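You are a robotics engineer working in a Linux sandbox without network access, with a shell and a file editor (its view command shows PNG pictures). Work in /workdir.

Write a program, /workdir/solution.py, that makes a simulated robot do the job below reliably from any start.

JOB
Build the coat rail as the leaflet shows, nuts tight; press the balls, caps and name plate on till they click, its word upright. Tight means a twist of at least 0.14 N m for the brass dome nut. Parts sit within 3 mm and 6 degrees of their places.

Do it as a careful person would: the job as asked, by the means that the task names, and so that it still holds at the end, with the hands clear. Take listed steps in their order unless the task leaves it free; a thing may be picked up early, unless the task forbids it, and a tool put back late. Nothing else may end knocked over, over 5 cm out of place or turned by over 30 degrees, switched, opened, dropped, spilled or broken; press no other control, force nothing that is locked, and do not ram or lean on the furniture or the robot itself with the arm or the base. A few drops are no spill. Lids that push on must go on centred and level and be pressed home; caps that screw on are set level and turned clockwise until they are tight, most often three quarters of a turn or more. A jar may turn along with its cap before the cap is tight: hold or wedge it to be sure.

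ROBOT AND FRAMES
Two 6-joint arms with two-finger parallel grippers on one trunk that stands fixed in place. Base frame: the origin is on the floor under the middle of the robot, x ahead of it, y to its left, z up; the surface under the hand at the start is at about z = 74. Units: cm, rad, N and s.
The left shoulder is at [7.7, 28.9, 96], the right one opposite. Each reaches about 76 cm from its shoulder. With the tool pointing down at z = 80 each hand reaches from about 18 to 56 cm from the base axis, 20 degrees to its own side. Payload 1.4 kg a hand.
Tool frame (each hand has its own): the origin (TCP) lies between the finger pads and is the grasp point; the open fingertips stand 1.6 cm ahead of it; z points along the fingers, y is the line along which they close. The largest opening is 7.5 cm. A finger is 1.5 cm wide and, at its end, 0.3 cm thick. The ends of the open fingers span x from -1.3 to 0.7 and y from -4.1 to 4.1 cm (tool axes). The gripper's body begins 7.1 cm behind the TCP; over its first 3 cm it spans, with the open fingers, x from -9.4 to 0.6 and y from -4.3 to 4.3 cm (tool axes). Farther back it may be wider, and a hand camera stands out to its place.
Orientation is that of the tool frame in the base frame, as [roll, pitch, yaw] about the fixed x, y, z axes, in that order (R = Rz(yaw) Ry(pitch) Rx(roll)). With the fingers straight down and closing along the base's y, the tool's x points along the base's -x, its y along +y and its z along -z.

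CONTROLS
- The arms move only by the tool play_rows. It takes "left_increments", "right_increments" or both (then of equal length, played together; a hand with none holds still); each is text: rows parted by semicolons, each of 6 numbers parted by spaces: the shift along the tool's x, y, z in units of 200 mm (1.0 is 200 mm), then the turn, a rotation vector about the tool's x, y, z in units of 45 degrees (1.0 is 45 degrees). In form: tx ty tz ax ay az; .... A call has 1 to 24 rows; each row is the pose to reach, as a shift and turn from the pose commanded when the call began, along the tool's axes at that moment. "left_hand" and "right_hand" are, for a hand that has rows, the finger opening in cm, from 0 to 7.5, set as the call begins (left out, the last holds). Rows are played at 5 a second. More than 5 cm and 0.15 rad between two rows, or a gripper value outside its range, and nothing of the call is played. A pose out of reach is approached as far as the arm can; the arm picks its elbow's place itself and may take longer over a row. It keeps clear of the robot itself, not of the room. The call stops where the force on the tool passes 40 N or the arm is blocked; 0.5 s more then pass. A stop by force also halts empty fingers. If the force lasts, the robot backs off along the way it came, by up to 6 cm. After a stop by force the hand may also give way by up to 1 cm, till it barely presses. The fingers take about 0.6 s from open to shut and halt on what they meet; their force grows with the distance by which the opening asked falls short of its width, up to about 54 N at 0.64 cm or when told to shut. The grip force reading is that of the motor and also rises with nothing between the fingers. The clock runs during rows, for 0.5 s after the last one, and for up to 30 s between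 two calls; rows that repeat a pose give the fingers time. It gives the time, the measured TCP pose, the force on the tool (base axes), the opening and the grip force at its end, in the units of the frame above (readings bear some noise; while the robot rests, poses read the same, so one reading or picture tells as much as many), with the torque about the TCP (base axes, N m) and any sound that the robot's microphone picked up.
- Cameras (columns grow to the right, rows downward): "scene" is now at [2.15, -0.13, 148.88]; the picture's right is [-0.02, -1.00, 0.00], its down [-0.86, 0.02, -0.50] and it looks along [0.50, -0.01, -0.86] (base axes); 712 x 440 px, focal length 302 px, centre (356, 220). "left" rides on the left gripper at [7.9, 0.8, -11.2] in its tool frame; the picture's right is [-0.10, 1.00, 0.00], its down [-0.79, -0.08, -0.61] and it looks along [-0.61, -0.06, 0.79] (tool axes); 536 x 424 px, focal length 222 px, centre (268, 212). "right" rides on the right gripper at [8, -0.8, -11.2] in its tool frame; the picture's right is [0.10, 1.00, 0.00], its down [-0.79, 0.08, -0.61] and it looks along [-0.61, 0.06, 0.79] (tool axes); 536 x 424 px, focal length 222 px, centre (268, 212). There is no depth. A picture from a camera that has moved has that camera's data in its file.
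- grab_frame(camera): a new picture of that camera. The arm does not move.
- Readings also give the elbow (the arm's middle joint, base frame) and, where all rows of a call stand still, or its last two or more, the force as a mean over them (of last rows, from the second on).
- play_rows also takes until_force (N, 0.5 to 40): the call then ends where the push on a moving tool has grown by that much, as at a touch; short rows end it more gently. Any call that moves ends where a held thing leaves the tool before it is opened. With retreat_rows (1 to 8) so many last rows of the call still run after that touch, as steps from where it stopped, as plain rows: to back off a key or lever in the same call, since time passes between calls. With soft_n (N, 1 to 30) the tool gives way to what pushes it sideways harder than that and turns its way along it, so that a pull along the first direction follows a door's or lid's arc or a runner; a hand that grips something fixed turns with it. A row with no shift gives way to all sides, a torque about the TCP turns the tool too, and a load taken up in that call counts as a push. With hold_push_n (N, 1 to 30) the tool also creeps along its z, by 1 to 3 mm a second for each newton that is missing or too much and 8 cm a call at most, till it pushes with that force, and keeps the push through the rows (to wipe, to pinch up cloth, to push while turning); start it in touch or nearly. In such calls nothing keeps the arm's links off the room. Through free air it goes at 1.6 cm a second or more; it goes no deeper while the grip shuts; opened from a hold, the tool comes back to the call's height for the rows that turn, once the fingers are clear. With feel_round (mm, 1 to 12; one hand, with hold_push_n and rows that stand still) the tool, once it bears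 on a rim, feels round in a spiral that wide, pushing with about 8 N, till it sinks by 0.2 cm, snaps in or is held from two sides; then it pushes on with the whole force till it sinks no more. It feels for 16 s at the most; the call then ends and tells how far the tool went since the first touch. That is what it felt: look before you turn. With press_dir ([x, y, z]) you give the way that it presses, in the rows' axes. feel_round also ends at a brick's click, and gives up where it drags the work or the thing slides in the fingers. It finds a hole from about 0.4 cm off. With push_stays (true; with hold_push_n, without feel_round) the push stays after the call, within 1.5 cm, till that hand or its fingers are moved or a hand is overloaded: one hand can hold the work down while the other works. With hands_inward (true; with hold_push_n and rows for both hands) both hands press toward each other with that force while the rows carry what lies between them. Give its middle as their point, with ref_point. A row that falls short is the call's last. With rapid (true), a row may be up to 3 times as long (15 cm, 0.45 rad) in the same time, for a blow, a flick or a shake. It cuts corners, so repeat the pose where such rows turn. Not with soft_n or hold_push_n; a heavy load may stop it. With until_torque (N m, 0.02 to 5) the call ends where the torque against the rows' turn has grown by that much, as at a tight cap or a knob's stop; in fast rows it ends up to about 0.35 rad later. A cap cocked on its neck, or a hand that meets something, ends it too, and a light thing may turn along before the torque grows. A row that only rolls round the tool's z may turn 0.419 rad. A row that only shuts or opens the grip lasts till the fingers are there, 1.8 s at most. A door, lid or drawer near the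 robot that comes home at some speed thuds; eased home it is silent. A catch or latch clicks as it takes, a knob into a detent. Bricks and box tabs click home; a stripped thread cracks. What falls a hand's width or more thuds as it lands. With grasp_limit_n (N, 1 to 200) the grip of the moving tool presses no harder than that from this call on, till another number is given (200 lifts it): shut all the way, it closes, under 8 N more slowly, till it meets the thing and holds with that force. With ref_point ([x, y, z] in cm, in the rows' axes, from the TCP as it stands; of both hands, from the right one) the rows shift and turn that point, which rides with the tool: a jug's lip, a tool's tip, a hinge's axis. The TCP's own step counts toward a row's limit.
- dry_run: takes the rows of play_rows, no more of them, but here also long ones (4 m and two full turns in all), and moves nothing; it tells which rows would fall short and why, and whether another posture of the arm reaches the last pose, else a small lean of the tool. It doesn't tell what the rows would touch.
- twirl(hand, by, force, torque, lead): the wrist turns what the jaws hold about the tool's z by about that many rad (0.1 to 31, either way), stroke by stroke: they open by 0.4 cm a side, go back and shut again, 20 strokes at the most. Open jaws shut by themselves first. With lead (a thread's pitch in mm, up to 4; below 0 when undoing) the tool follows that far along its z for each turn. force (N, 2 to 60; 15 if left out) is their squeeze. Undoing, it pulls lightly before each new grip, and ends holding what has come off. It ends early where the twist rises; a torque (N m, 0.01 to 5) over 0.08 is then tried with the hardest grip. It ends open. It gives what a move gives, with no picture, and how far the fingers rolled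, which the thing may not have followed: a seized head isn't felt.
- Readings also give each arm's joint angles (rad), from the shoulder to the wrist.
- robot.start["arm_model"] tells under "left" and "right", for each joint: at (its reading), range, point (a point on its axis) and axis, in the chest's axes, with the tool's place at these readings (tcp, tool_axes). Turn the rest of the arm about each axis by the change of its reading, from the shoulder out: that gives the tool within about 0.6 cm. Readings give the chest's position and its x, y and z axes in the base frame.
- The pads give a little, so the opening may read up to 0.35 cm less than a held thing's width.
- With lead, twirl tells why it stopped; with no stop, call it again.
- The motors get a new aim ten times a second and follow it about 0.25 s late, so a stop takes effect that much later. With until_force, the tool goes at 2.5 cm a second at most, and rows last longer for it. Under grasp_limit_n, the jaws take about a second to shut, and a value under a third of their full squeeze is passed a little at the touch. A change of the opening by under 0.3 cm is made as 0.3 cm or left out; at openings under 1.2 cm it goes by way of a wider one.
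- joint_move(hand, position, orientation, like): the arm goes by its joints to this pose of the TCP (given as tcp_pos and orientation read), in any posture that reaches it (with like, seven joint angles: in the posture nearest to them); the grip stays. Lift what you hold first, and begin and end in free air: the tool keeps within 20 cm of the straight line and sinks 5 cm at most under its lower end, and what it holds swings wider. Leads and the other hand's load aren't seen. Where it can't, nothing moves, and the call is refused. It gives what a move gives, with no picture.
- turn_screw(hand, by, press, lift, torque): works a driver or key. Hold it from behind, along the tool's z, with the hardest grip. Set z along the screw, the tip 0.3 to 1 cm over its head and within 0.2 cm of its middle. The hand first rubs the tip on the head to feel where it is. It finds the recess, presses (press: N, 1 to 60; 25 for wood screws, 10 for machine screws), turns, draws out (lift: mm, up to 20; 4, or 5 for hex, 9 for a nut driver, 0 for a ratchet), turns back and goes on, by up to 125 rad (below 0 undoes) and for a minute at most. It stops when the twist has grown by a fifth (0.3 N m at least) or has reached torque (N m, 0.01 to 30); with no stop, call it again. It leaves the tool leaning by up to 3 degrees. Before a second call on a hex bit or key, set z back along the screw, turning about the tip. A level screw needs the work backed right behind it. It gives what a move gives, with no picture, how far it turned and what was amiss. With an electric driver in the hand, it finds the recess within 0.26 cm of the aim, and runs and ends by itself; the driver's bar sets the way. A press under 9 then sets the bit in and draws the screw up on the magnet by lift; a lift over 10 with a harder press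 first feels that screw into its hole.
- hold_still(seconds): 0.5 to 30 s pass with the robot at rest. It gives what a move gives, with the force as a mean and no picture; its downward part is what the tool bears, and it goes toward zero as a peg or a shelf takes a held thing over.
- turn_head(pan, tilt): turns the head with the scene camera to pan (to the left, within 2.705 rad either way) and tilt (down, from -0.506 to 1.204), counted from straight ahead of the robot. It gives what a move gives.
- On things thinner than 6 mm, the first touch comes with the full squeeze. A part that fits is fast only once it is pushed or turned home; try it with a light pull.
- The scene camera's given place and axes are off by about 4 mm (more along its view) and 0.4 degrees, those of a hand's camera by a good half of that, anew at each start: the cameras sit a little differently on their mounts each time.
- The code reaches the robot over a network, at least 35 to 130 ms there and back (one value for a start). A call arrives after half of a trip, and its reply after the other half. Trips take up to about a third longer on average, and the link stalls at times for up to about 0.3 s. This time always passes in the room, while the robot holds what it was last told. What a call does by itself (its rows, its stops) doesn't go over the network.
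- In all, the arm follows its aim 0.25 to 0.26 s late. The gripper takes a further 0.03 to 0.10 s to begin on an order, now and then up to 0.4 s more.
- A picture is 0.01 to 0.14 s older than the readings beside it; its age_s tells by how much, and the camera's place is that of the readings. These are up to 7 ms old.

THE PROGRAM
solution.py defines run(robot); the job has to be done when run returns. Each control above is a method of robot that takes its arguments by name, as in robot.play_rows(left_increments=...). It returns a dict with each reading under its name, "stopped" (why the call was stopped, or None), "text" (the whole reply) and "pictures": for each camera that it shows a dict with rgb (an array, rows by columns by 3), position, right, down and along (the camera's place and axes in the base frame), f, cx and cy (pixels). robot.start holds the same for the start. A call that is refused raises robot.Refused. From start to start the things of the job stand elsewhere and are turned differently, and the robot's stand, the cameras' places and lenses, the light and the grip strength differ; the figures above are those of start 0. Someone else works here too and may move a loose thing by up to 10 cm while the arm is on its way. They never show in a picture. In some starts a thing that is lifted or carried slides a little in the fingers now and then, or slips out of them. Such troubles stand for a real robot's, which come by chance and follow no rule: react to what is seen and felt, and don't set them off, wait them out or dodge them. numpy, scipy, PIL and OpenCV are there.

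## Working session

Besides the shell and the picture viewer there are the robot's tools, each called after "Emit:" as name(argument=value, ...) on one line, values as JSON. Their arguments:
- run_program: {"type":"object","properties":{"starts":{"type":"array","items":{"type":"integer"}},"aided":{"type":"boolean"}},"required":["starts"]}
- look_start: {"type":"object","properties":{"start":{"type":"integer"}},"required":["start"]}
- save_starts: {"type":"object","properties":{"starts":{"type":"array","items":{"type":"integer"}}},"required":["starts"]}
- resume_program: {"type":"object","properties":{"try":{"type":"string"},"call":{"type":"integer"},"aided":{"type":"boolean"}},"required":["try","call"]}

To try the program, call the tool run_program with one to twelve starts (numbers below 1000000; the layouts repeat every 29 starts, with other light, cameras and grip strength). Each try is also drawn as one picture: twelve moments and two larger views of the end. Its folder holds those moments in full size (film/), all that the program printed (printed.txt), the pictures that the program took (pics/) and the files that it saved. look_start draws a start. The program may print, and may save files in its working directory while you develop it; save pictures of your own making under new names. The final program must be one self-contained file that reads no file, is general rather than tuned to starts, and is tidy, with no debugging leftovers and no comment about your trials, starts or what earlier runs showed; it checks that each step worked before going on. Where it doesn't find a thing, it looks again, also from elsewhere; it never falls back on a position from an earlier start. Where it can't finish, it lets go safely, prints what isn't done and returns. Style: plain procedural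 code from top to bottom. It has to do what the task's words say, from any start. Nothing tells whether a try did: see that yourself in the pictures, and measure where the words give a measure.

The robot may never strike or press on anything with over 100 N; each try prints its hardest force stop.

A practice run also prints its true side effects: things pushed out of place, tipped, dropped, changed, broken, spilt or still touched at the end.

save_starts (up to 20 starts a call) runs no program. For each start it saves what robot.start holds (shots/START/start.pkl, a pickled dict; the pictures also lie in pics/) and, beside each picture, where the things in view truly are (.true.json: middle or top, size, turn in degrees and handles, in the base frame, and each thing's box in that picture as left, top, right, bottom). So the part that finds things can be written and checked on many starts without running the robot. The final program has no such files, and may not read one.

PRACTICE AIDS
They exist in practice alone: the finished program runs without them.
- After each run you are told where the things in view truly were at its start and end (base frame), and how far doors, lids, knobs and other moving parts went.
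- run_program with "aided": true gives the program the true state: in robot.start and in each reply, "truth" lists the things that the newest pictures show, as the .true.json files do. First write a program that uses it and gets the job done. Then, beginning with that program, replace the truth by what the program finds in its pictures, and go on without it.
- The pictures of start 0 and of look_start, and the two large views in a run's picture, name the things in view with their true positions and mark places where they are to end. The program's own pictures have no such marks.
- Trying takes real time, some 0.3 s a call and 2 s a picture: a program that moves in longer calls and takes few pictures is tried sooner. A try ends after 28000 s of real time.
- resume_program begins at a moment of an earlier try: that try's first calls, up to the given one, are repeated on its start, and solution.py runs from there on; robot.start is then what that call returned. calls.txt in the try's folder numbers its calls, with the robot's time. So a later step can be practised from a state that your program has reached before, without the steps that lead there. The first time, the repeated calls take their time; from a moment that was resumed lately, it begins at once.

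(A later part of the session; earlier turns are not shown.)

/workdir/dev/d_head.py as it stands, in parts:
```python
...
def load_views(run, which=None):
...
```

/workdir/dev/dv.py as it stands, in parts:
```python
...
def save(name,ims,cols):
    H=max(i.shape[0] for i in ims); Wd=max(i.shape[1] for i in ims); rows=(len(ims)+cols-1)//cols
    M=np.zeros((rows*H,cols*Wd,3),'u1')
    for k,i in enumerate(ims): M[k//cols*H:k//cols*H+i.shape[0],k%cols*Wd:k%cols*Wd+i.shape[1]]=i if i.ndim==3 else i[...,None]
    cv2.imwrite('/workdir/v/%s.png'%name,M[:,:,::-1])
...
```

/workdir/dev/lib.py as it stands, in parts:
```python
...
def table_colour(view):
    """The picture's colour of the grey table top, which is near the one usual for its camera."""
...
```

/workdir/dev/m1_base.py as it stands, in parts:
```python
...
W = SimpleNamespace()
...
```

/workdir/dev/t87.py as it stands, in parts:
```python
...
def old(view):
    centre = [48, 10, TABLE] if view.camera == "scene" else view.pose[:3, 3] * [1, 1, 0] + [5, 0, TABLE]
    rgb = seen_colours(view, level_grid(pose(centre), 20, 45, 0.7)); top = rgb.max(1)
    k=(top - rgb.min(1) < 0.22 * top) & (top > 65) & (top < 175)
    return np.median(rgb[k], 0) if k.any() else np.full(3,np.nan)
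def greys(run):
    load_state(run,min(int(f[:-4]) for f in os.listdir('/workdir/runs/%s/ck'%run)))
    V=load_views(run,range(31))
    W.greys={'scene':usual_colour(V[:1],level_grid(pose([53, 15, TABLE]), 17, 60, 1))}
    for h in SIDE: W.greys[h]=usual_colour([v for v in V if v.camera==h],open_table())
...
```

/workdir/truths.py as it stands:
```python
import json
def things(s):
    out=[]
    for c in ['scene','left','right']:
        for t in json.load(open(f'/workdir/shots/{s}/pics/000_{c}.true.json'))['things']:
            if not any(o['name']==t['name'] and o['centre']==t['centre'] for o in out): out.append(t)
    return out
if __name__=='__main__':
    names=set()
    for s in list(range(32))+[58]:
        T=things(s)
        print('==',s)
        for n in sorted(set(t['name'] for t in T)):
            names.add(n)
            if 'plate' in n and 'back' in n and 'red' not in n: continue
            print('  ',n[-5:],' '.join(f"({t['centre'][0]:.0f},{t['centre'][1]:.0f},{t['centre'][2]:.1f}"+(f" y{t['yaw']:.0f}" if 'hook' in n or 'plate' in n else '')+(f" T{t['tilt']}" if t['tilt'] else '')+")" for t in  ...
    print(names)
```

```bash
cd /workdir/dev; ls; cat t87.py
```

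```text
big0.pkl
build.sh
casts.pkl
crops.py
d_head.py
dv.py
e1.py
e2.py
e3.py
e4.py
e5.py
e6.py
e7.py
e8.py
e9.py
ed.py
exam.pkl
final.py
fit.py
fx.pkl
k0.py
lg.sh
lib.py
m1_base.py
m1b_shapes.py
m2_vision.py
m3_calib.py
m4_colour.py
m5_fit.py
m6_scene.py
m7_space.py
m8_examine.py
m90_plan.py
m91_handle.py
m92_seat.py
m93_run.py
old
ortho.py
pba.py
rnd.py
round.pkl
round2.pkl
round3.pkl
sfm.py
shp.py
sn.py
strip.py
sv.py
t1.py
t10.py
t11.py
t12.py
t13.py
t14.py
t15.py
t16.py
t17.py
t18.py
t19.py
t2.py
t20.py
t21.py
t22.py
t23.py
t24.py
t25.py
t26.py
t27.py
t3.py
t30.py
t31.py
t32.py
t33.py
t34.py
t35.py
t36.py
t37.py
t38.py
t39.py
t4.py
t40.py
t41.py
t42.py
t43.py
t44.pkl
t44.py
t45.py
t46.py
t47.py
t48.py
t5.py
t50.py
t51.py
t52.py
t53.py
t54.py
t55.py
t56.py
t57.py
t58.py
t59.py
t6.py
t60.py
t61.py
t62.py
t63.py
t64.py
t65.py
t66.py
t7.py
t70.py
t71.py
t72.py
t73.py
t74.py
t75.py
t76.py
t77.py
t78.py
t79.py
t8.py
t80.py
t81.py
t82.py
t83.py
t84.py
t85.py
t86.py
t87.py
t9.py
tr.sh
x0.py
x1.py
x10.py
x11.py
x12.py
x13.py
x14.py
x2.py
x3.py
x4.py
x5.py
y1.py
y2.py
y3.py
y4.py
y5.py
y6.py
z1.py
z2.py
z3.py
z4.py
from dv import *
import glob
def old(view):
    centre = [48, 10, TABLE] if view.camera == "scene" else view.pose[:3, 3] * [1, 1, 0] + [5, 0, TABLE]
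    rgb = seen_colours(view, level_grid(pose(centre), 20, 45, 0.7)); top = rgb.max(1)
    k=(top - rgb.min(1) < 0.22 * top) & (top > 65) & (top < 175)
    return np.median(rgb[k], 0) if k.any() else np.full(3,np.nan)
def greys(run):
    load_state(run,min(int(f[:-4]) for f in os.listdir('/workdir/runs/%s/ck'%run)))
    V=load_views(run,range(31))
    W.greys={'scene':usual_colour(V[:1],level_grid(pose([53, 15, TABLE]), 17, 60, 1))}
    for h in SIDE: W.greys[h]=usual_colour([v for v in V if v.camera==h],open_table())
if __name__=='__main__':
  for d in sorted(glob.glob('/workdir/runs/043_start*'))+sorted(glob.glob('/workdir/runs/038_start*')):
    run=os.path.basename(d); greys(run); V=load_views(run,range(0,400,4)); txt=''
    for cam in ('scene','left','right'):
        vs=[v for v in V if v.camera==cam]
        n=np.array([table_colour(v) for v in vs]); o=np.array([old(v) for v in vs]); r=n/o; g=n/W.greys[cam]
        txt+=' | %s %s new/old %.2f-%.2f chr %.3f rel %.2f-%.2f'%(cam[0],W.greys[cam].round().astype(int),np.nanmin(r[:,1]),np.nanmax(r[:,1]),np.nanmax(np.abs(r[:,0]/r[:,2]-1)),g[:,1].min(),g[:,1].max())
    print(run[-3:]+txt,flush=True)
```

```bash
cd /workdir/dev; cat m4_colour.py; cat dv.py; cat build.sh; cat z2.py
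```

```text
# ----------------------------------------------------------------- colours

# The back plates as the leaflet sets them on the rail, from the left.
PLATES = ("red", "yellow", "green", "blue")


def ramp(x, low, high):
    return np.clip((x - low) / (high - low), 0, 1)


def seen_colours(view, points):
    pixels = project(view, points)
    return sample(view.rgb, pixels)[sample(unhidden(view), pixels, cv2.INTER_NEAREST) > 0].astype(float)


def usual_colour(views, points):
    """The colour that most of these points have in a camera's pictures."""
    rgb = np.concatenate([seen_colours(view, points) for view in views]) + 0.5
    return np.median(rgb / rgb[:, 1:2], 0) * np.median(rgb[:, 1])


def table_colour(view):
    """The picture's colour of the grey table top, which is near the one usual for its camera."""
    centre = [48, 10, TABLE] if view.camera == "scene" else view.pose[:3, 3] * [1, 1, 0] + [5, 0, TABLE]
    shares = seen_colours(view, level_grid(pose(centre), 20, 45, 0.7)) / W.greys[view.camera]
    top = shares.max(1)
    shares = shares[(top - shares.min(1) < 0.22 * top) & (top > 0.55) & (top < 1.5)]
    return W.greys[view.camera] * np.median(np.r_[shares, np.ones((9, 3))], 0)


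def balanced(view):
    """The picture with white as neutral and the table's brightness as 1."""
    return (view.rgb / (table_colour(view) * [1.075, 1.03, 1])).astype(np.float32)


def likeness(kind, rgb):
    """How well balanced colours suit a material, from 0 to 1."""
    hue, strength, value = np.moveaxis(cv2.cvtColor(rgb.reshape(1, -1, 3), cv2.COLOR_RGB2HSV).reshape(rgb.shape), -1, 0)
    if kind == "table":
        return ramp(strength, 0.2, 0.14) * ramp(np.abs(value - 1), 0.35, 0.25) * ramp(rgb[..., 2] - rgb[..., 0], 0, 0.03)
    if kind in ("ball", "name"):
        return ramp(strength, 0.2, 0.1) * ramp(value, 1.15, 1.4)
    if kind == "china":
        warm = ramp(rgb[..., 0] - rgb[..., 2], -0.01, 0.04) * ramp(value, 0.55, 0.8)
        return ramp(strength, 0.3, 0.2) * np.maximum(warm, ramp(value, 1.15, 1.4))
    if kind == "warm":
        return ramp(strength, 0.45, 0.35) * ramp(rgb[..., 0] - rgb[..., 2], -0.01, 0.03)
    if kind == "steel":
        return ramp(strength, 0.3, 0.18) * ramp(value, 0.3, 0.5)
    if kind == "hook":
        return ramp(value, 0.7, 0.35) * ramp(strength * value, 0.2, 0.12)
    middle, width, least = {"wood": (31, 6, 0.12), "nut": (44, 10, 0.2), "cap": (18, 9, 0.3), "red": (0, 12, 0.25),
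                            "yellow": (44, 8, 0.25), "green": (126, 40, 0.2), "blue": (217, 25, 0.3)}[kind]
    return ramp(np.abs((hue - middle + 180) % 360 - 180), width + 1.5, width - 1.5) * ramp(strength, least, least + 0.1)
from lib import *
def rect(v,T,ax,ay,rx,ry,sc=30,gam=.6,off=(0,0,0),grid=1):
    """picture redrawn on a plane of frame T; ax -> columns, ay -> rows (vectors in T)"""
    a,b=np.meshgrid(np.arange(rx[0],rx[1],1/sc),np.arange(ry[0],ry[1],1/sc))
    P=apply(T,(a[...,None]*np.array(ax,float)+b[...,None]*np.array(ay,float)+off).reshape(-1,3)).reshape(a.shape+(3,))
    im=(255*(sample(v.rgb,project(v,P),cv2.INTER_CUBIC)/255.)**gam).astype('u1').copy()
    o=im.copy()
    if grid:
      for x in np.arange(np.ceil(rx[0]),rx[1],grid):
        c=int(round((x-rx[0])*sc)); cv2.line(o,(c,0),(c,im.shape[0]),(255,0,0) if x==0 else (0,255,255),1)
        cv2.putText(im,'%g'%x,(c+1,10),0,.33,(255,0,0),1)
      for y in np.arange(np.ceil(ry[0]),ry[1],grid):
        c=int(round((y-ry[0])*sc)); cv2.line(o,(0,c),(im.shape[1],c),(255,0,0) if y==0 else (0,255,255),1)
        cv2.putText(im,'%g'%y,(1,c-1),0,.33,(255,0,0),1)
    return cv2.addWeighted(im,.75,o,.25,0)
def save(name,ims,cols):
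    H=max(i.shape[0] for i in ims); Wd=max(i.shape[1] for i in ims); rows=(len(ims)+cols-1)//cols
    M=np.zeros((rows*H,cols*Wd,3),'u1')
    for k,i in enumerate(ims): M[k//cols*H:k//cols*H+i.shape[0],k%cols*Wd:k%cols*Wd+i.shape[1]]=i if i.ndim==3 else i[...,None]
    cv2.imwrite('/workdir/v/%s.png'%name,M[:,:,::-1])
def sview(pic):
    v=SimpleNamespace(camera='scene',rgb=pic['rgb'],f=pic['f'],centre=np.array([pic['cx'],pic['cy']])-.5)
    v.given=v.pose=pose(pic['position'],Rotation.from_matrix(np.c_[pic['right'],pic['down'],pic['along']]).as_matrix()); return v
from importlib.machinery import SourceFileLoader
things=SourceFileLoader('t','/workdir/truths.py').load_module().things
def old_views(run):
    out=[]
    for e in pickle.load(open('/workdir/runs/%s/log.pkl'%run,'rb')):
        v=sview(e['pic']); v.camera=e['cam']; v.tag=e.get('tag')
        if v.camera!='scene':
            W.reply=e['read']; v.q=motors(v.camera); v.gap=gap(v.camera); v.tool=true_pose(v.camera,v.q); v.pose=v.tool@mount(v.camera)
        out.append(v)
    return out
def crop(v,c,half=2.2,n=200,gam=.8,grid=0):
    d=unit(np.array(c)-v.pose[:3,3]); r=unit(np.cross(d,UP)); dn=np.cross(d,r)
    return rect(v,pose(c,np.c_[r,dn,d]),[1,0,0],[0,1,0],(-half,half),(-half,half),sc=n/2/half,gam=gam,grid=grid)
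COL=dict(plate=(255,255,255),hook=(255,0,255),nut=(255,0,0),ball=(0,0,255),cap=(0,255,0),name=(255,128,0))
def draw(v,parts,sc=3,box=None,fix=True):
    im=cv2.resize(v.rgb,None,fx=sc,fy=sc,interpolation=cv2.INTER_CUBIC); allp=[]
    L=[(SHAPES[p.kind],p.pose,COL[p.kind],'%.2f'%getattr(p,'score',0)) for p in parts]
    if fix: L+=[([slab(*JIG,-2.4,-1.8)],W.rail,(0,255,255),''),([slab(*RACK,-.6,0)],W.rack,(0,255,255),''),([slab(*BOARD,-.9,0)],W.board,(0,255,255),''),([SHEET],W.leaflet,(0,255,255),'')]
    for sh,t,c,txt in L:
        px=contour(v,sh,t,1)[1]
        for p in px: cv2.circle(im,tuple(np.round((p+.5)*sc-.5).astype(int)),0,c,1)
        if len(px):
            cv2.putText(im,txt,tuple((px.max(0)*sc).astype(int)),0,.35,c,1); allp.append(px)
    allp=np.concatenate(allp); lo=np.maximum(allp.min(0)-12,0)*sc; hi=(allp.max(0)+12)*sc
    return im[int(lo[1]):int(hi[1]),int(lo[0]):int(hi[0])]
def load21(s):
    run='021_start%s'%s; load_state(run,999); V=load_views(run)
    for v in V:
        if v.camera=='scene': v.pose=head_pose(v,W.head_error)
        else: v.tool=true_pose(v.camera,v.q); v.pose=v.tool@mount(v.camera)
    return V
def views_between(run,a,b):
    calls=[int(l.split()[0]) for l in open('/workdir/runs/%s/calls.txt'%run) if 'grab_frame' in l]
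    n=len(pickle.load(open('/workdir/runs/%s/views.pkl'%run,'rb'))); calls=calls[len(calls)-n:]
    V=load_views(run,[i for i,c in enumerate(calls) if a<c<=b])
    for v,c in zip(V,[c for c in calls if a<c<=b]): v.call=c
    return V
def over_img(v,models,t,sc=2,box=(0,20,536,300)):
    im=cv2.resize((255*(v.rgb/255.)**.75).astype('u1'),None,fx=sc,fy=sc,interpolation=cv2.INTER_CUBIC)
    for m,sh in models:
        for p in contour(v,sh,t,1.5)[1]: cv2.circle(im,tuple(np.round((p+.5)*sc-.5).astype(int)),0,(0,255,255),1)
    return im[int(box[1]*sc):int(box[3]*sc),int(box[0]*sc):int(box[2]*sc)]
def ex_views(o):
    V=load_views(o['run'],o['ids']); load_state(o['run'])
    cks=sorted(int(f[:-4]) for f in os.listdir('/workdir/runs/%s/ck'%o['run'])); load_state(o['run'],max([c for c in cks if c<=o['call']] or cks[:1]))
    return [prepare(v) for v in V]
def ex_part(o):
    kind='plate' if o['mat'] in PLATES else o['mat']
    return SimpleNamespace(kind=kind,colour=o['mat'] if kind=='plate' else None,pose=pose(o['prior']-MIDDLE[kind]))
#!/bin/bash
# build.sh main.py : dev build with harness
cd /workdir/dev; cat m[0-9]*.py d_head.py $1 > /workdir/solution.py; cat m[0-9]*.py d_head.py > lib.py


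def run(robot):
    harness(robot, run_job)
```

```bash
cd /workdir/dev; export OMP_NUM_THREADS=1 OPENBLAS_NUM_THREADS=1; cat d_head.py; cat > t88.py <<'E'
from t87 import *
ims=[]
for run in ['043_start201','043_start206','043_start209','038_start121','038_start119','043_start204']:
    greys(run); V=load_views(run,range(0,400,4)); V=[v for v in V if v.camera!='scene']
    n=np.array([table_colour(v) for v in V]); o=np.array([old(v) for v in V]); r=np.abs(np.log(n/o)).max(1)
    print(run,(r>.08).sum(),len(r))
    for i in np.argsort(-np.nan_to_num(r))[:2]:
        v=V[i]; im=v.rgb.copy()
        for k,(c,t) in enumerate(((n[i],'new'),(o[i],'old'),(W.greys[v.camera],'usual'))):
            im[350:424,k*120:k*120+110]=c; cv2.putText(im,t+' %d'%c[1],(k*120+5,390),0,.6,(255,0,0),2)
        cv2.putText(im,run[-3:]+v.camera,(5,20),0,.6,(255,0,0),2)
        ims.append(cv2.resize(im,None,fx=.7,fy=.7,interpolation=cv2.INTER_AREA))
save('a',ims,4)
E
python t88.py
```

```text
import pickle, time, os, sys, traceback
from scipy.optimize import least_squares, minimize
np.set_printoptions(precision=3, suppress=True, linewidth=200)
D = SimpleNamespace(calls=0, log=None, views=[], rows=[], t0=time.time())


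def note(*a):
    if D.log is None:
        D.log = open("log.txt", "a") if "/runs/" in os.getcwd() else sys.stdout
    clock = W.reply["clock"] if hasattr(W, "reply") else 0
    print("[%d %.0f]" % (D.calls, clock), *[("%.3f" % x if isinstance(x, float) else x) for x in a], file=D.log, flush=True)


class _Proxy:
    def __init__(self, robot):
        self._r, self.start, self.Refused = robot, robot.start, robot.Refused

    def __getattr__(self, name):
        f = getattr(self._r, name)

        def call(**k):
            r = f(**k)
            D.calls += 1
            ex = [l for l in r["text"].split("\n") if not l.startswith(("clock", "left_", "right_", "chest", "head pan", "left joints allow", "right joints allow", "taken", "hardest press", "stops so far"))]
            if ex and name != "grab_frame":
                note("   >>", name, {a: b for a, b in k.items() if "increments" not in a}, ex)
            if r.get("truth"):
                D.truth = r["truth"]
            return r
        return call


_grab = grab


def grab(camera):
    v = _grab(camera)
    v.n = len(D.views)
    v.tag = getattr(D, "tag", "")
    v.truth = getattr(D, "truth", None)
    D.views.append({k: x for k, x in vars(v).items() if k != "rgb"})
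    v.errors = D.views[-1]["errors"] = dict(W.errors)
    return v


def desc(t):
    return 'yaw %.0f pitch %.0f' % (np.degrees(np.arctan2(-t[0, 1], t[1, 1])), np.degrees(np.arctan2(-t[2, 0], -t[2, 2])))


def truth(t, kind):
    c = apply(t, MIDDLE[kind])
    T = [a for a in getattr(D, "truth", None) or [] if dict(plate="back", name="name").get(kind, kind) in a["name"]]
    if T:
        a = min(T, key=lambda a: np.linalg.norm(a["centre"] - c))
        note("      truth", a["centre"], "err", (c - a["centre"]).round(2), "yaw", a["yaw"], "tilt", a["tilt"])


def checkpoint(name):
    os.makedirs("ck", exist_ok=True)
    state = {k: x for k, x in vars(W).items() if k not in ("robot", "reply", "mishaps")}
    state["reply"] = {k: x for k, x in W.reply.items() if k != "pictures"}
    pickle.dump(state, open("ck/%d.pkl" % D.calls, "wb"))
    if name.startswith("done"):
        pickle.dump(D.views, open("views.pkl", "wb"))
    note("CHECKPOINT", name, "call", D.calls, "cpu %.0f real %.0f" % (time.process_time(), time.time() - D.t0))


def restore(robot, run, call):
    near = max(c for c in (int(f[:-4]) for f in os.listdir("/workdir/runs/%s/ck" % run)) if c <= call)
    W.rng, W.whim, W.mirages, W.snapped = np.random.default_rng(0), 0.0, [], False
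    vars(W).update(pickle.load(open("/workdir/runs/%s/ck/%d.pkl" % (run, near), "rb")))
    W.robot, W.mishaps = robot, (Trouble, robot.Refused, ValueError, IndexError)
    if "left_tcp_pos" in robot.start:
        was, W.reply = W.reply, robot.start
        for hand in SIDE:
            if near != call or np.abs(np.subtract(was[hand + "_tcp_pos"], W.reply[hand + "_tcp_pos"])).max() > 0.4:
                W.aim[hand] = read_pose(hand)
    D.calls = call


def harness(robot, main):
    try:
        main(_Proxy(robot))
    except Exception:
        note(traceback.format_exc())
        print("CRASH", traceback.format_exc()[-300:])
    finally:
        pickle.dump(D.views, open("views.pkl", "wb"))
        pickle.dump(D.rows, open("rows.pkl", "wb"))
        note("END cpu %.0f real %.0f" % (time.process_time(), time.time() - D.t0))


def load_views(run, which=None):
    import glob
    meta = pickle.load(open("/workdir/runs/%s/views.pkl" % run, "rb"))
    files = [f for f in sorted(glob.glob("/workdir/runs/%s/pics/*.png" % run), key=lambda f: int(os.path.basename(f).split("_")[0])) if not os.path.basename(f).startswith("000")]
    files = files[len(files) - len(meta):]
    out = []
    for i, (m, f) in enumerate(zip(meta, files)):
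        if which is None or i in which:
            v = SimpleNamespace(**m)
            v.rgb, v.file = cv2.imread(f)[:, :, ::-1].copy(), f
            out.append(v)
    return out


def load_state(run, call=None):
    W.rng, W.whim, W.mirages, W.snapped = np.random.default_rng(0), 0.0, [], False
    calls = sorted(int(f[:-4]) for f in os.listdir("/workdir/runs/%s/ck" % run))
    vars(W).update(pickle.load(open("/workdir/runs/%s/ck/%d.pkl" % (run, calls[0] if call is None else calls[call] if call < 0 else call), "rb")))
043_start201 10 97
043_start206 2 88
043_start209 21 95
038_start121 4 94
038_start119 2 90
043_start204 3 99
```

View /workdir/v/a.png

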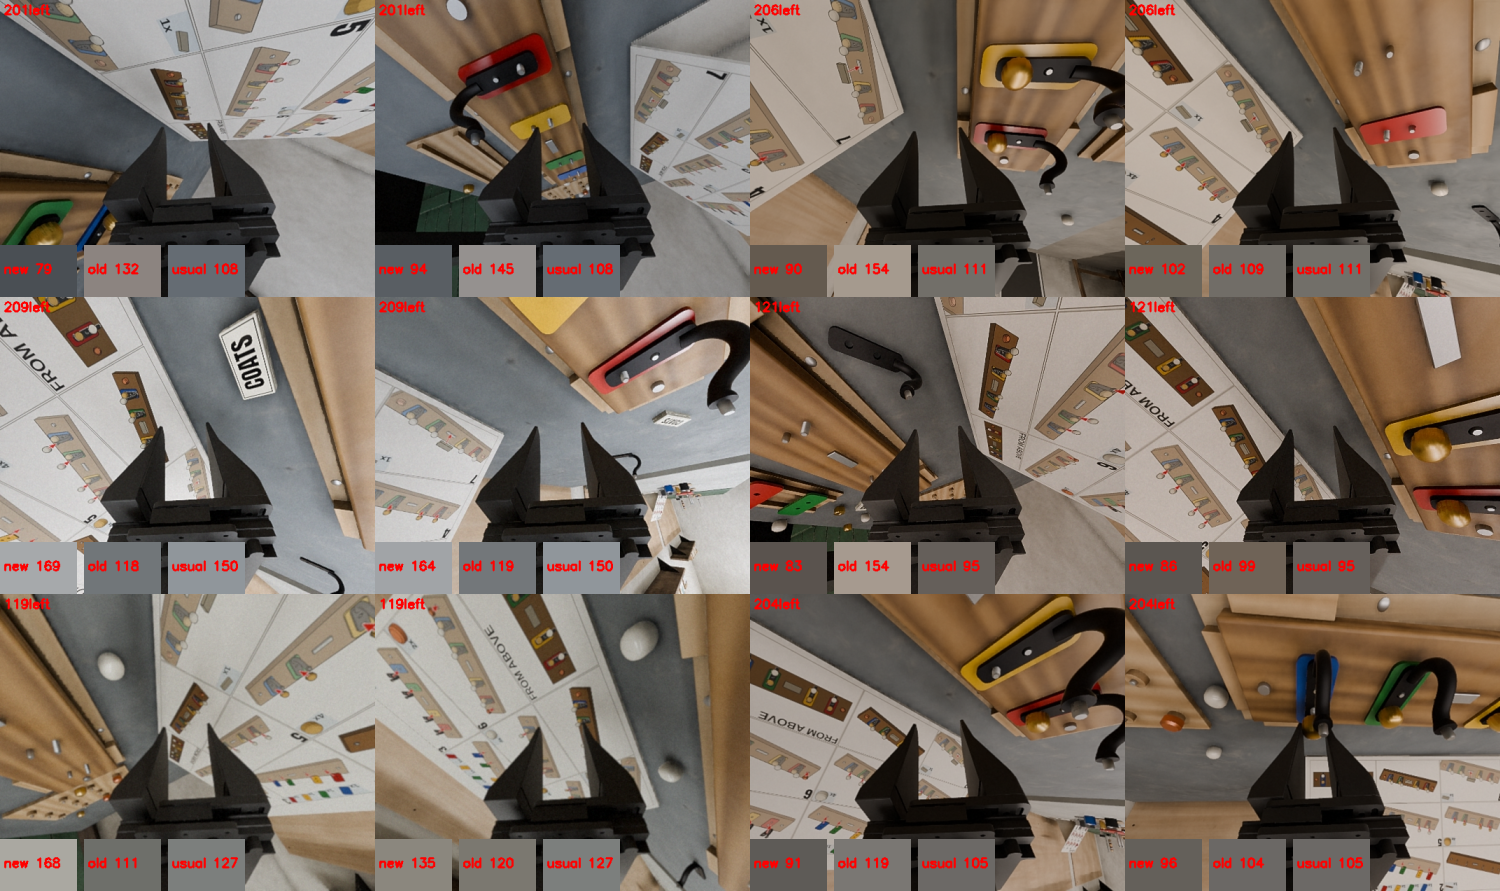

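```bash
cd /workdir/dev; cat m6_scene.py; grep -n "greys\|table_colour\|balanced(\|usual_colour\|open_table" m*.py
```

```text
# ---------------------------------------------------- the table's fixtures

def box_kernel(half, yaw, step, rim=1.0):
    """Weights that give the mean over a turned rectangle, less that over a rim round it."""
    n = int((np.hypot(*half) + 1.5 * rim) / step)
    out = (np.abs(np.moveaxis(np.mgrid[-n:n + 1, -n:n + 1], 0, -1) * step @ rot(2, yaw)[:2, :2]) - half).max(-1)
    inside = ramp(out, step / 2, -step / 2)
    around = ramp(out, rim + step / 2, rim - step / 2) - inside
    return (inside / inside.sum() - 0.6 * around / around.sum()).astype(np.float32)


def find_rectangle(image, grid, half, yaws):
    """The pose of the rectangle that an image on a level grid shows best."""
    best = (0.4, None)
    for yaw in np.radians(yaws):
        scores = cv2.filter2D(image.astype(np.float32), -1, box_kernel(half, yaw, grid[1, 0, 0] - grid[0, 0, 0]))
        if scores.max() > best[0]:
            best = scores.max(), pose(grid.reshape(-1, 3)[scores.argmax()], rot(2, yaw))
    if best[1] is None:
        raise Trouble("the rail, the rack or the peg board is not to be seen")
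    return best[1]


def within(points, frame, half):
    """Whether points lie over a rectangle."""
    return (np.abs(apply(inverse(frame), points)[..., :2]) < half).all(-1)


def on_table(points, margin=0.0):
    return within(points, W.table, np.subtract(TOP, margin))


def find_table(view):
    """The table top's frame, from its front and right edges."""
    table = likeness("table", view.colours)

    def border(grid):
        share = sample(table, project(view, grid)).mean(1)
        rise = share[5:] - share[:-5]
        return rise.max(), grid[rise.argmax() + 2].mean(0)

    yaws = rot(2, np.radians(np.arange(-12, 12.1, 0.5)))
    fronts = [border(level_grid(pose([26, 10, TABLE], axes), 14, 55, 0.4)) for axes in yaws]
    best = np.argmax([rise for rise, _ in fronts])
    front = pose(fronts[best][1], yaws[best])
    corner = border(level_grid(front @ pose([58, -72, 0], rot(2, np.pi / 2)), 22, 20, 0.4))[1]
    return front @ pose([TOP[0], apply(inverse(front), corner)[1] + TOP[1], 0])


def find_leaflet(view):
    """The frame of the leaflet's lower edge."""
    paper = cv2.blur(likeness("name", view.colours) * np.minimum(view.colours[..., 1], 2), (3, 3))
    places = level_grid(shifted(W.rail @ pose([24, 0, 0]), (TABLE - RAIL_TOP) * UP), 14, 20, 1.0).reshape(-1, 3)
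    share = np.linspace(0.03, 0.97, 25)[:, None, None]
    border = (SHEET * share + np.roll(SHEET, 1, 0) * (1 - share)).reshape(-1, 3) - SHEET.mean(0)
    best = (-1, None)
    for axes in rot(2, np.radians(np.arange(-35, 36, 2))):
        inner, outer = (sample(paper, project(view, places[:, None] + (border * k + SHEET.mean(0)) @ axes.T))
                        for k in (0.955, 1.045))
        scores = (inner - outer).mean(1)
        if scores.max() > best[0]:
            best = scores.max(), pose(places[scores.argmax()], axes)
    return fit([view], [("name", [SHEET])], best[1], [1, 1, 0.1, 0.003, 0.02, 0.05], slack=0)[0]


def find_fixtures(view):
    W.table = find_table(view)
    grid = level_grid(pose([50, 15, 75.2]), 38, 70, 0.4)
    colours = sample(view.colours, project(view, grid))
    wood = likeness("wood", colours) * on_table(grid, 1)
    W.rail = find_rectangle(wood, grid, JIG, np.arange(-20, 21, 1.5))
    wood *= ~within(grid, W.rail, np.add(JIG, 0.6))
    W.board = find_rectangle(wood, grid, BOARD, np.arange(-90, 90, 3))
    plates = np.max([likeness(colour, colours) for colour in PLATES], 0)
    wood = np.maximum(wood, plates) * ~within(grid, W.board, np.add(BOARD, 0.6)) * (grid[..., 0] < W.rail[0, 3])
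    W.rack = find_rectangle(wood * on_table(grid, 1), grid, RACK, np.arange(-30, 31, 1.5))
    for name, half, top, low in (("rail", JIG, RAIL_TOP, 74.6), ("board", BOARD, 74.9, 74.9), ("rack", RACK, 74.6, 74.6)):
        t = shifted(getattr(W, name), (top - 75.2) * UP)
        model = [("wood", [slab(*half, TABLE - top, low - top)])]
        setattr(W, name, fit([view], model, t, [0.5, 0.5, 1e-3, 1e-4, 1e-4, 0.03], (3, 2), slack=0)[0])
    W.leaflet = find_leaflet(view)


def open_table():
    """Points of the table top round the fixtures."""
    points = level_grid(shifted(W.rail @ pose([-8, 0, 0]), (TABLE - RAIL_TOP) * UP), 20, 45, 0.7).reshape(-1, 3)
    for frame, half in ((W.rail, JIG), (W.rack, RACK), (W.board, BOARD)):
        points = points[~within(points, frame, np.add(half, 2))]
    return points[on_table(points, 2)]


def bare_height(view, points):
    """The height of the table, rail or peg board about these points, if the head sees nothing else there."""
    heights = np.full(len(points), np.nan)
    for material, top, where in (("table", TABLE, on_table(points, 1)), ("wood", 74.9, within(points, W.board, (10, 7.5))),
                                 ("wood", RAIL_TOP, within(points, W.rail, (4.2, 20.3)))):
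        bare = cv2.erode((likeness(material, cv2.blur(view.colours, (3, 3))) > 0.5).astype(np.uint8), np.ones((7, 7)))
        heights[where & (sample(bare, project(view, points), cv2.INTER_NEAREST) > 0)] = top
    return heights


# ------------------------------------------------------------- loose parts

def material(part):
    return part.colour or part.kind


def middle_of(part):
    return apply(part.pose, MIDDLE[part.kind])


def without(parts, part):
    return [one for one in parts if one is not part]


def floor_under(kind, point):
    """The height of what a part at this place most likely rests on."""
    for frame, half, top in ((W.rail, (5, 21), RAIL_TOP), (W.rail, JIG, 74.6),
                             (W.board, BOARD, 75.7 if kind == "cap" else 74.9),
                             (W.rack, RACK, 75.5 if kind == "plate" else 74.6)):
        if within(point, frame, half):
            return top
    return TABLE


def resting(kind, axes, place):
    """The pose of a part that is turned so, with its middle over a place and its lowest point at that height."""
    lowest = (np.concatenate(SHAPES[kind]) @ axes[..., 2, :, None]).min((-2, -1))
    return pose(place - axes @ MIDDLE[kind] * [1, 1, 0] - lowest[..., None] * UP, axes)


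def match(sights, kind, t, span, rise=0.0):
    """The score and pose, shifted by up to span and rise, whose outline best parts a material from the rest.

    sights lists pictures, each with its map of that material."""
    middle = apply(t, MIDDLE[kind])
    scales = [view.f / max((middle - view.pose[:3, 3]) @ view.pose[:3, 2], 1) for view, _ in sights]
    step = max(0.12 if span < 1.5 and not rise else 0.25, 0.6 / max(scales))
    places = level_grid(pose(middle), span, span, step).reshape(-1, 1, 3)
    places = (places + np.arange(-rise, rise + step / 2, step)[:, None] * UP).reshape(-1, 3)
    scores = np.zeros(len(places))
    for (view, like), scale in zip(sights, scales):
        _, pixels, normals = contour(view, SHAPES[kind], t, max(0.35 * scale, 1.5))
        if len(pixels) >= 8:
            pixels = pixels + (project(view, places) - project(view, middle))[:, None]
            depth = max(0.25 * scale, 1.1) * normals
            scores += (sample(like, pixels - depth) - 0.8 * sample(like, pixels + depth)).mean(1) / len(sights)
    return scores.max(), shifted(t, places[scores.argmax()] - middle)


def search(sights, kind, pixel, span):
    """The score and pose of the resting part that best suits pictures, near a pixel of the first."""
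    best, view = (0, None), sights[0][0]
    floor = floor_under(kind, at_height(view, pixel, TABLE + 1.5))
    yaws = np.radians([0] if kind in ROUND else np.arange(0, 360 if kind == "hook" else 180, 12))
    for rest in RESTS[kind][:3 if kind == "hook" else 1]:
        if best[0] < 0.7:
            rise = apply(resting(kind, rest, np.zeros(3)), MIDDLE[kind])[2]
            place = at_height(view, pixel, floor + rise) - rise * UP
            for yaw in yaws:
                score, t = match(sights, kind, resting(kind, rot(2, yaw) @ rest, place), span)
                best = (score, t) if score > best[0] else best
    return best


def likeness_map(view, name):
    """Where a picture shows a material, leaving out the leaflet and what is off the table, far off or fitted."""
    like = likeness(name, view.colours)
    if name in ("ball", "name"):
        shade = cv2.blur(cv2.erode(view.colours[..., 1], np.ones((3, 3))), (31, 31))
        like *= ramp(view.colours[..., 1] / (shade + 1e-3), 1.05, 1.25)
    if name == "name":
        size = int(0.9 * view.f / (view.pose[2, 3] - TABLE)) | 1
        like = cv2.morphologyEx(like, cv2.MORPH_CLOSE, cv2.getStructuringElement(cv2.MORPH_ELLIPSE, (size, size)))
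    ground = at_height(view, np.dstack(np.indices(like.shape)[::-1]), TABLE)
    # The platform may hide the table's front edge from the head, so the hands look beyond what it saw.
    like *= view.free * on_table(ground, 0.7 if view.camera == "scene" else -3.5) * (1 - paint(view, [SHEET], W.leaflet, 2))
    like *= outness(ground) < 88
    for part in W.fitted:
        if material(part) == name or (name, material(part)) in (("nut", "yellow"), ("cap", "red"), ("ball", "name")):
            like *= 1 - paint(view, SHAPES[part.kind], part.pose, 2)
    return like.astype(np.float32)


def find_all(view, kind, colour, taken):
    """The parts of a kind that a picture shows, the surest first; taken masks what other parts explain."""
    like = likeness_map(view, colour or kind) * (1 - taken)
    scale = view.f / (view.pose[2, 3] - TABLE) * 0.8
    seeds, parts = cv2.GaussianBlur(like, (0, 0), scale * (0.5 if kind in ROUND else 1.1)), []
    for _ in range(14):
        pixel = np.array(np.unravel_index(seeds.argmax(), seeds.shape)[::-1])
        if seeds.max() < (0.2 if kind == "hook" else 0.35):
            break
        score, t = search([(view, like)], kind, pixel, 1.0 if kind in ROUND else 3.0)
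        cv2.circle(seeds, pixel, int(scale * (1.3 if kind in ROUND else 2.5)), 0, -1)
        if score > 0.35:
            if not any(one.kind == kind and np.linalg.norm((one.pose - t)[:2, 3]) < 1.5 for one in W.mirages):
                parts.append(SimpleNamespace(kind=kind, colour=colour, pose=t, score=score))
            free = 1 - paint(view, SHAPES[kind], t)
            like, seeds = like * free, seeds * cv2.erode(free, np.ones((3, 3)))
    return sorted(parts, key=lambda part: -part.score)


COUNTS = {"plate": 1, "name": 1, "hook": 4, "ball": 4, "nut": 4, "cap": 2}


def find_parts(view):
    """The loose parts that a picture shows."""
    parts, taken = [], np.zeros(view.free.shape, np.uint8)
    for kind, count in COUNTS.items():
        for colour in PLATES if kind == "plate" else [None]:
            missing = count - sum(material(part) == (colour or kind) for part in W.fitted)
            found = find_all(view, kind, colour, taken)[:missing] if missing else []
            parts += found
            for part in found:
                if material(part) in ("yellow", "name"):
                    taken |= paint(view, SHAPES[kind], part.pose, 1)
    return parts
m1_base.py:313:    W.greys = {}
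m4_colour.py:18:def usual_colour(views, points):
m4_colour.py:24:def table_colour(view):
m4_colour.py:27:    shares = seen_colours(view, level_grid(pose(centre), 20, 45, 0.7)) / W.greys[view.camera]
m4_colour.py:30:    return W.greys[view.camera] * np.median(np.r_[shares, np.ones((9, 3))], 0)
m4_colour.py:33:def balanced(view):
m4_colour.py:35:    return (view.rgb / (table_colour(view) * [1.075, 1.03, 1])).astype(np.float32)
m5_fit.py:47:    view.colours = balanced(view)
m6_scene.py:86:def open_table():
m7_space.py:216:        W.greys["scene"] = usual_colour([view], level_grid(pose([53, 15, TABLE]), 17, 60, 1))
m7_space.py:243:                W.greys[hand] = usual_colour([view for view in views if view.camera == hand], open_table())
m7_space.py:244:            note("greys", W.greys)
```

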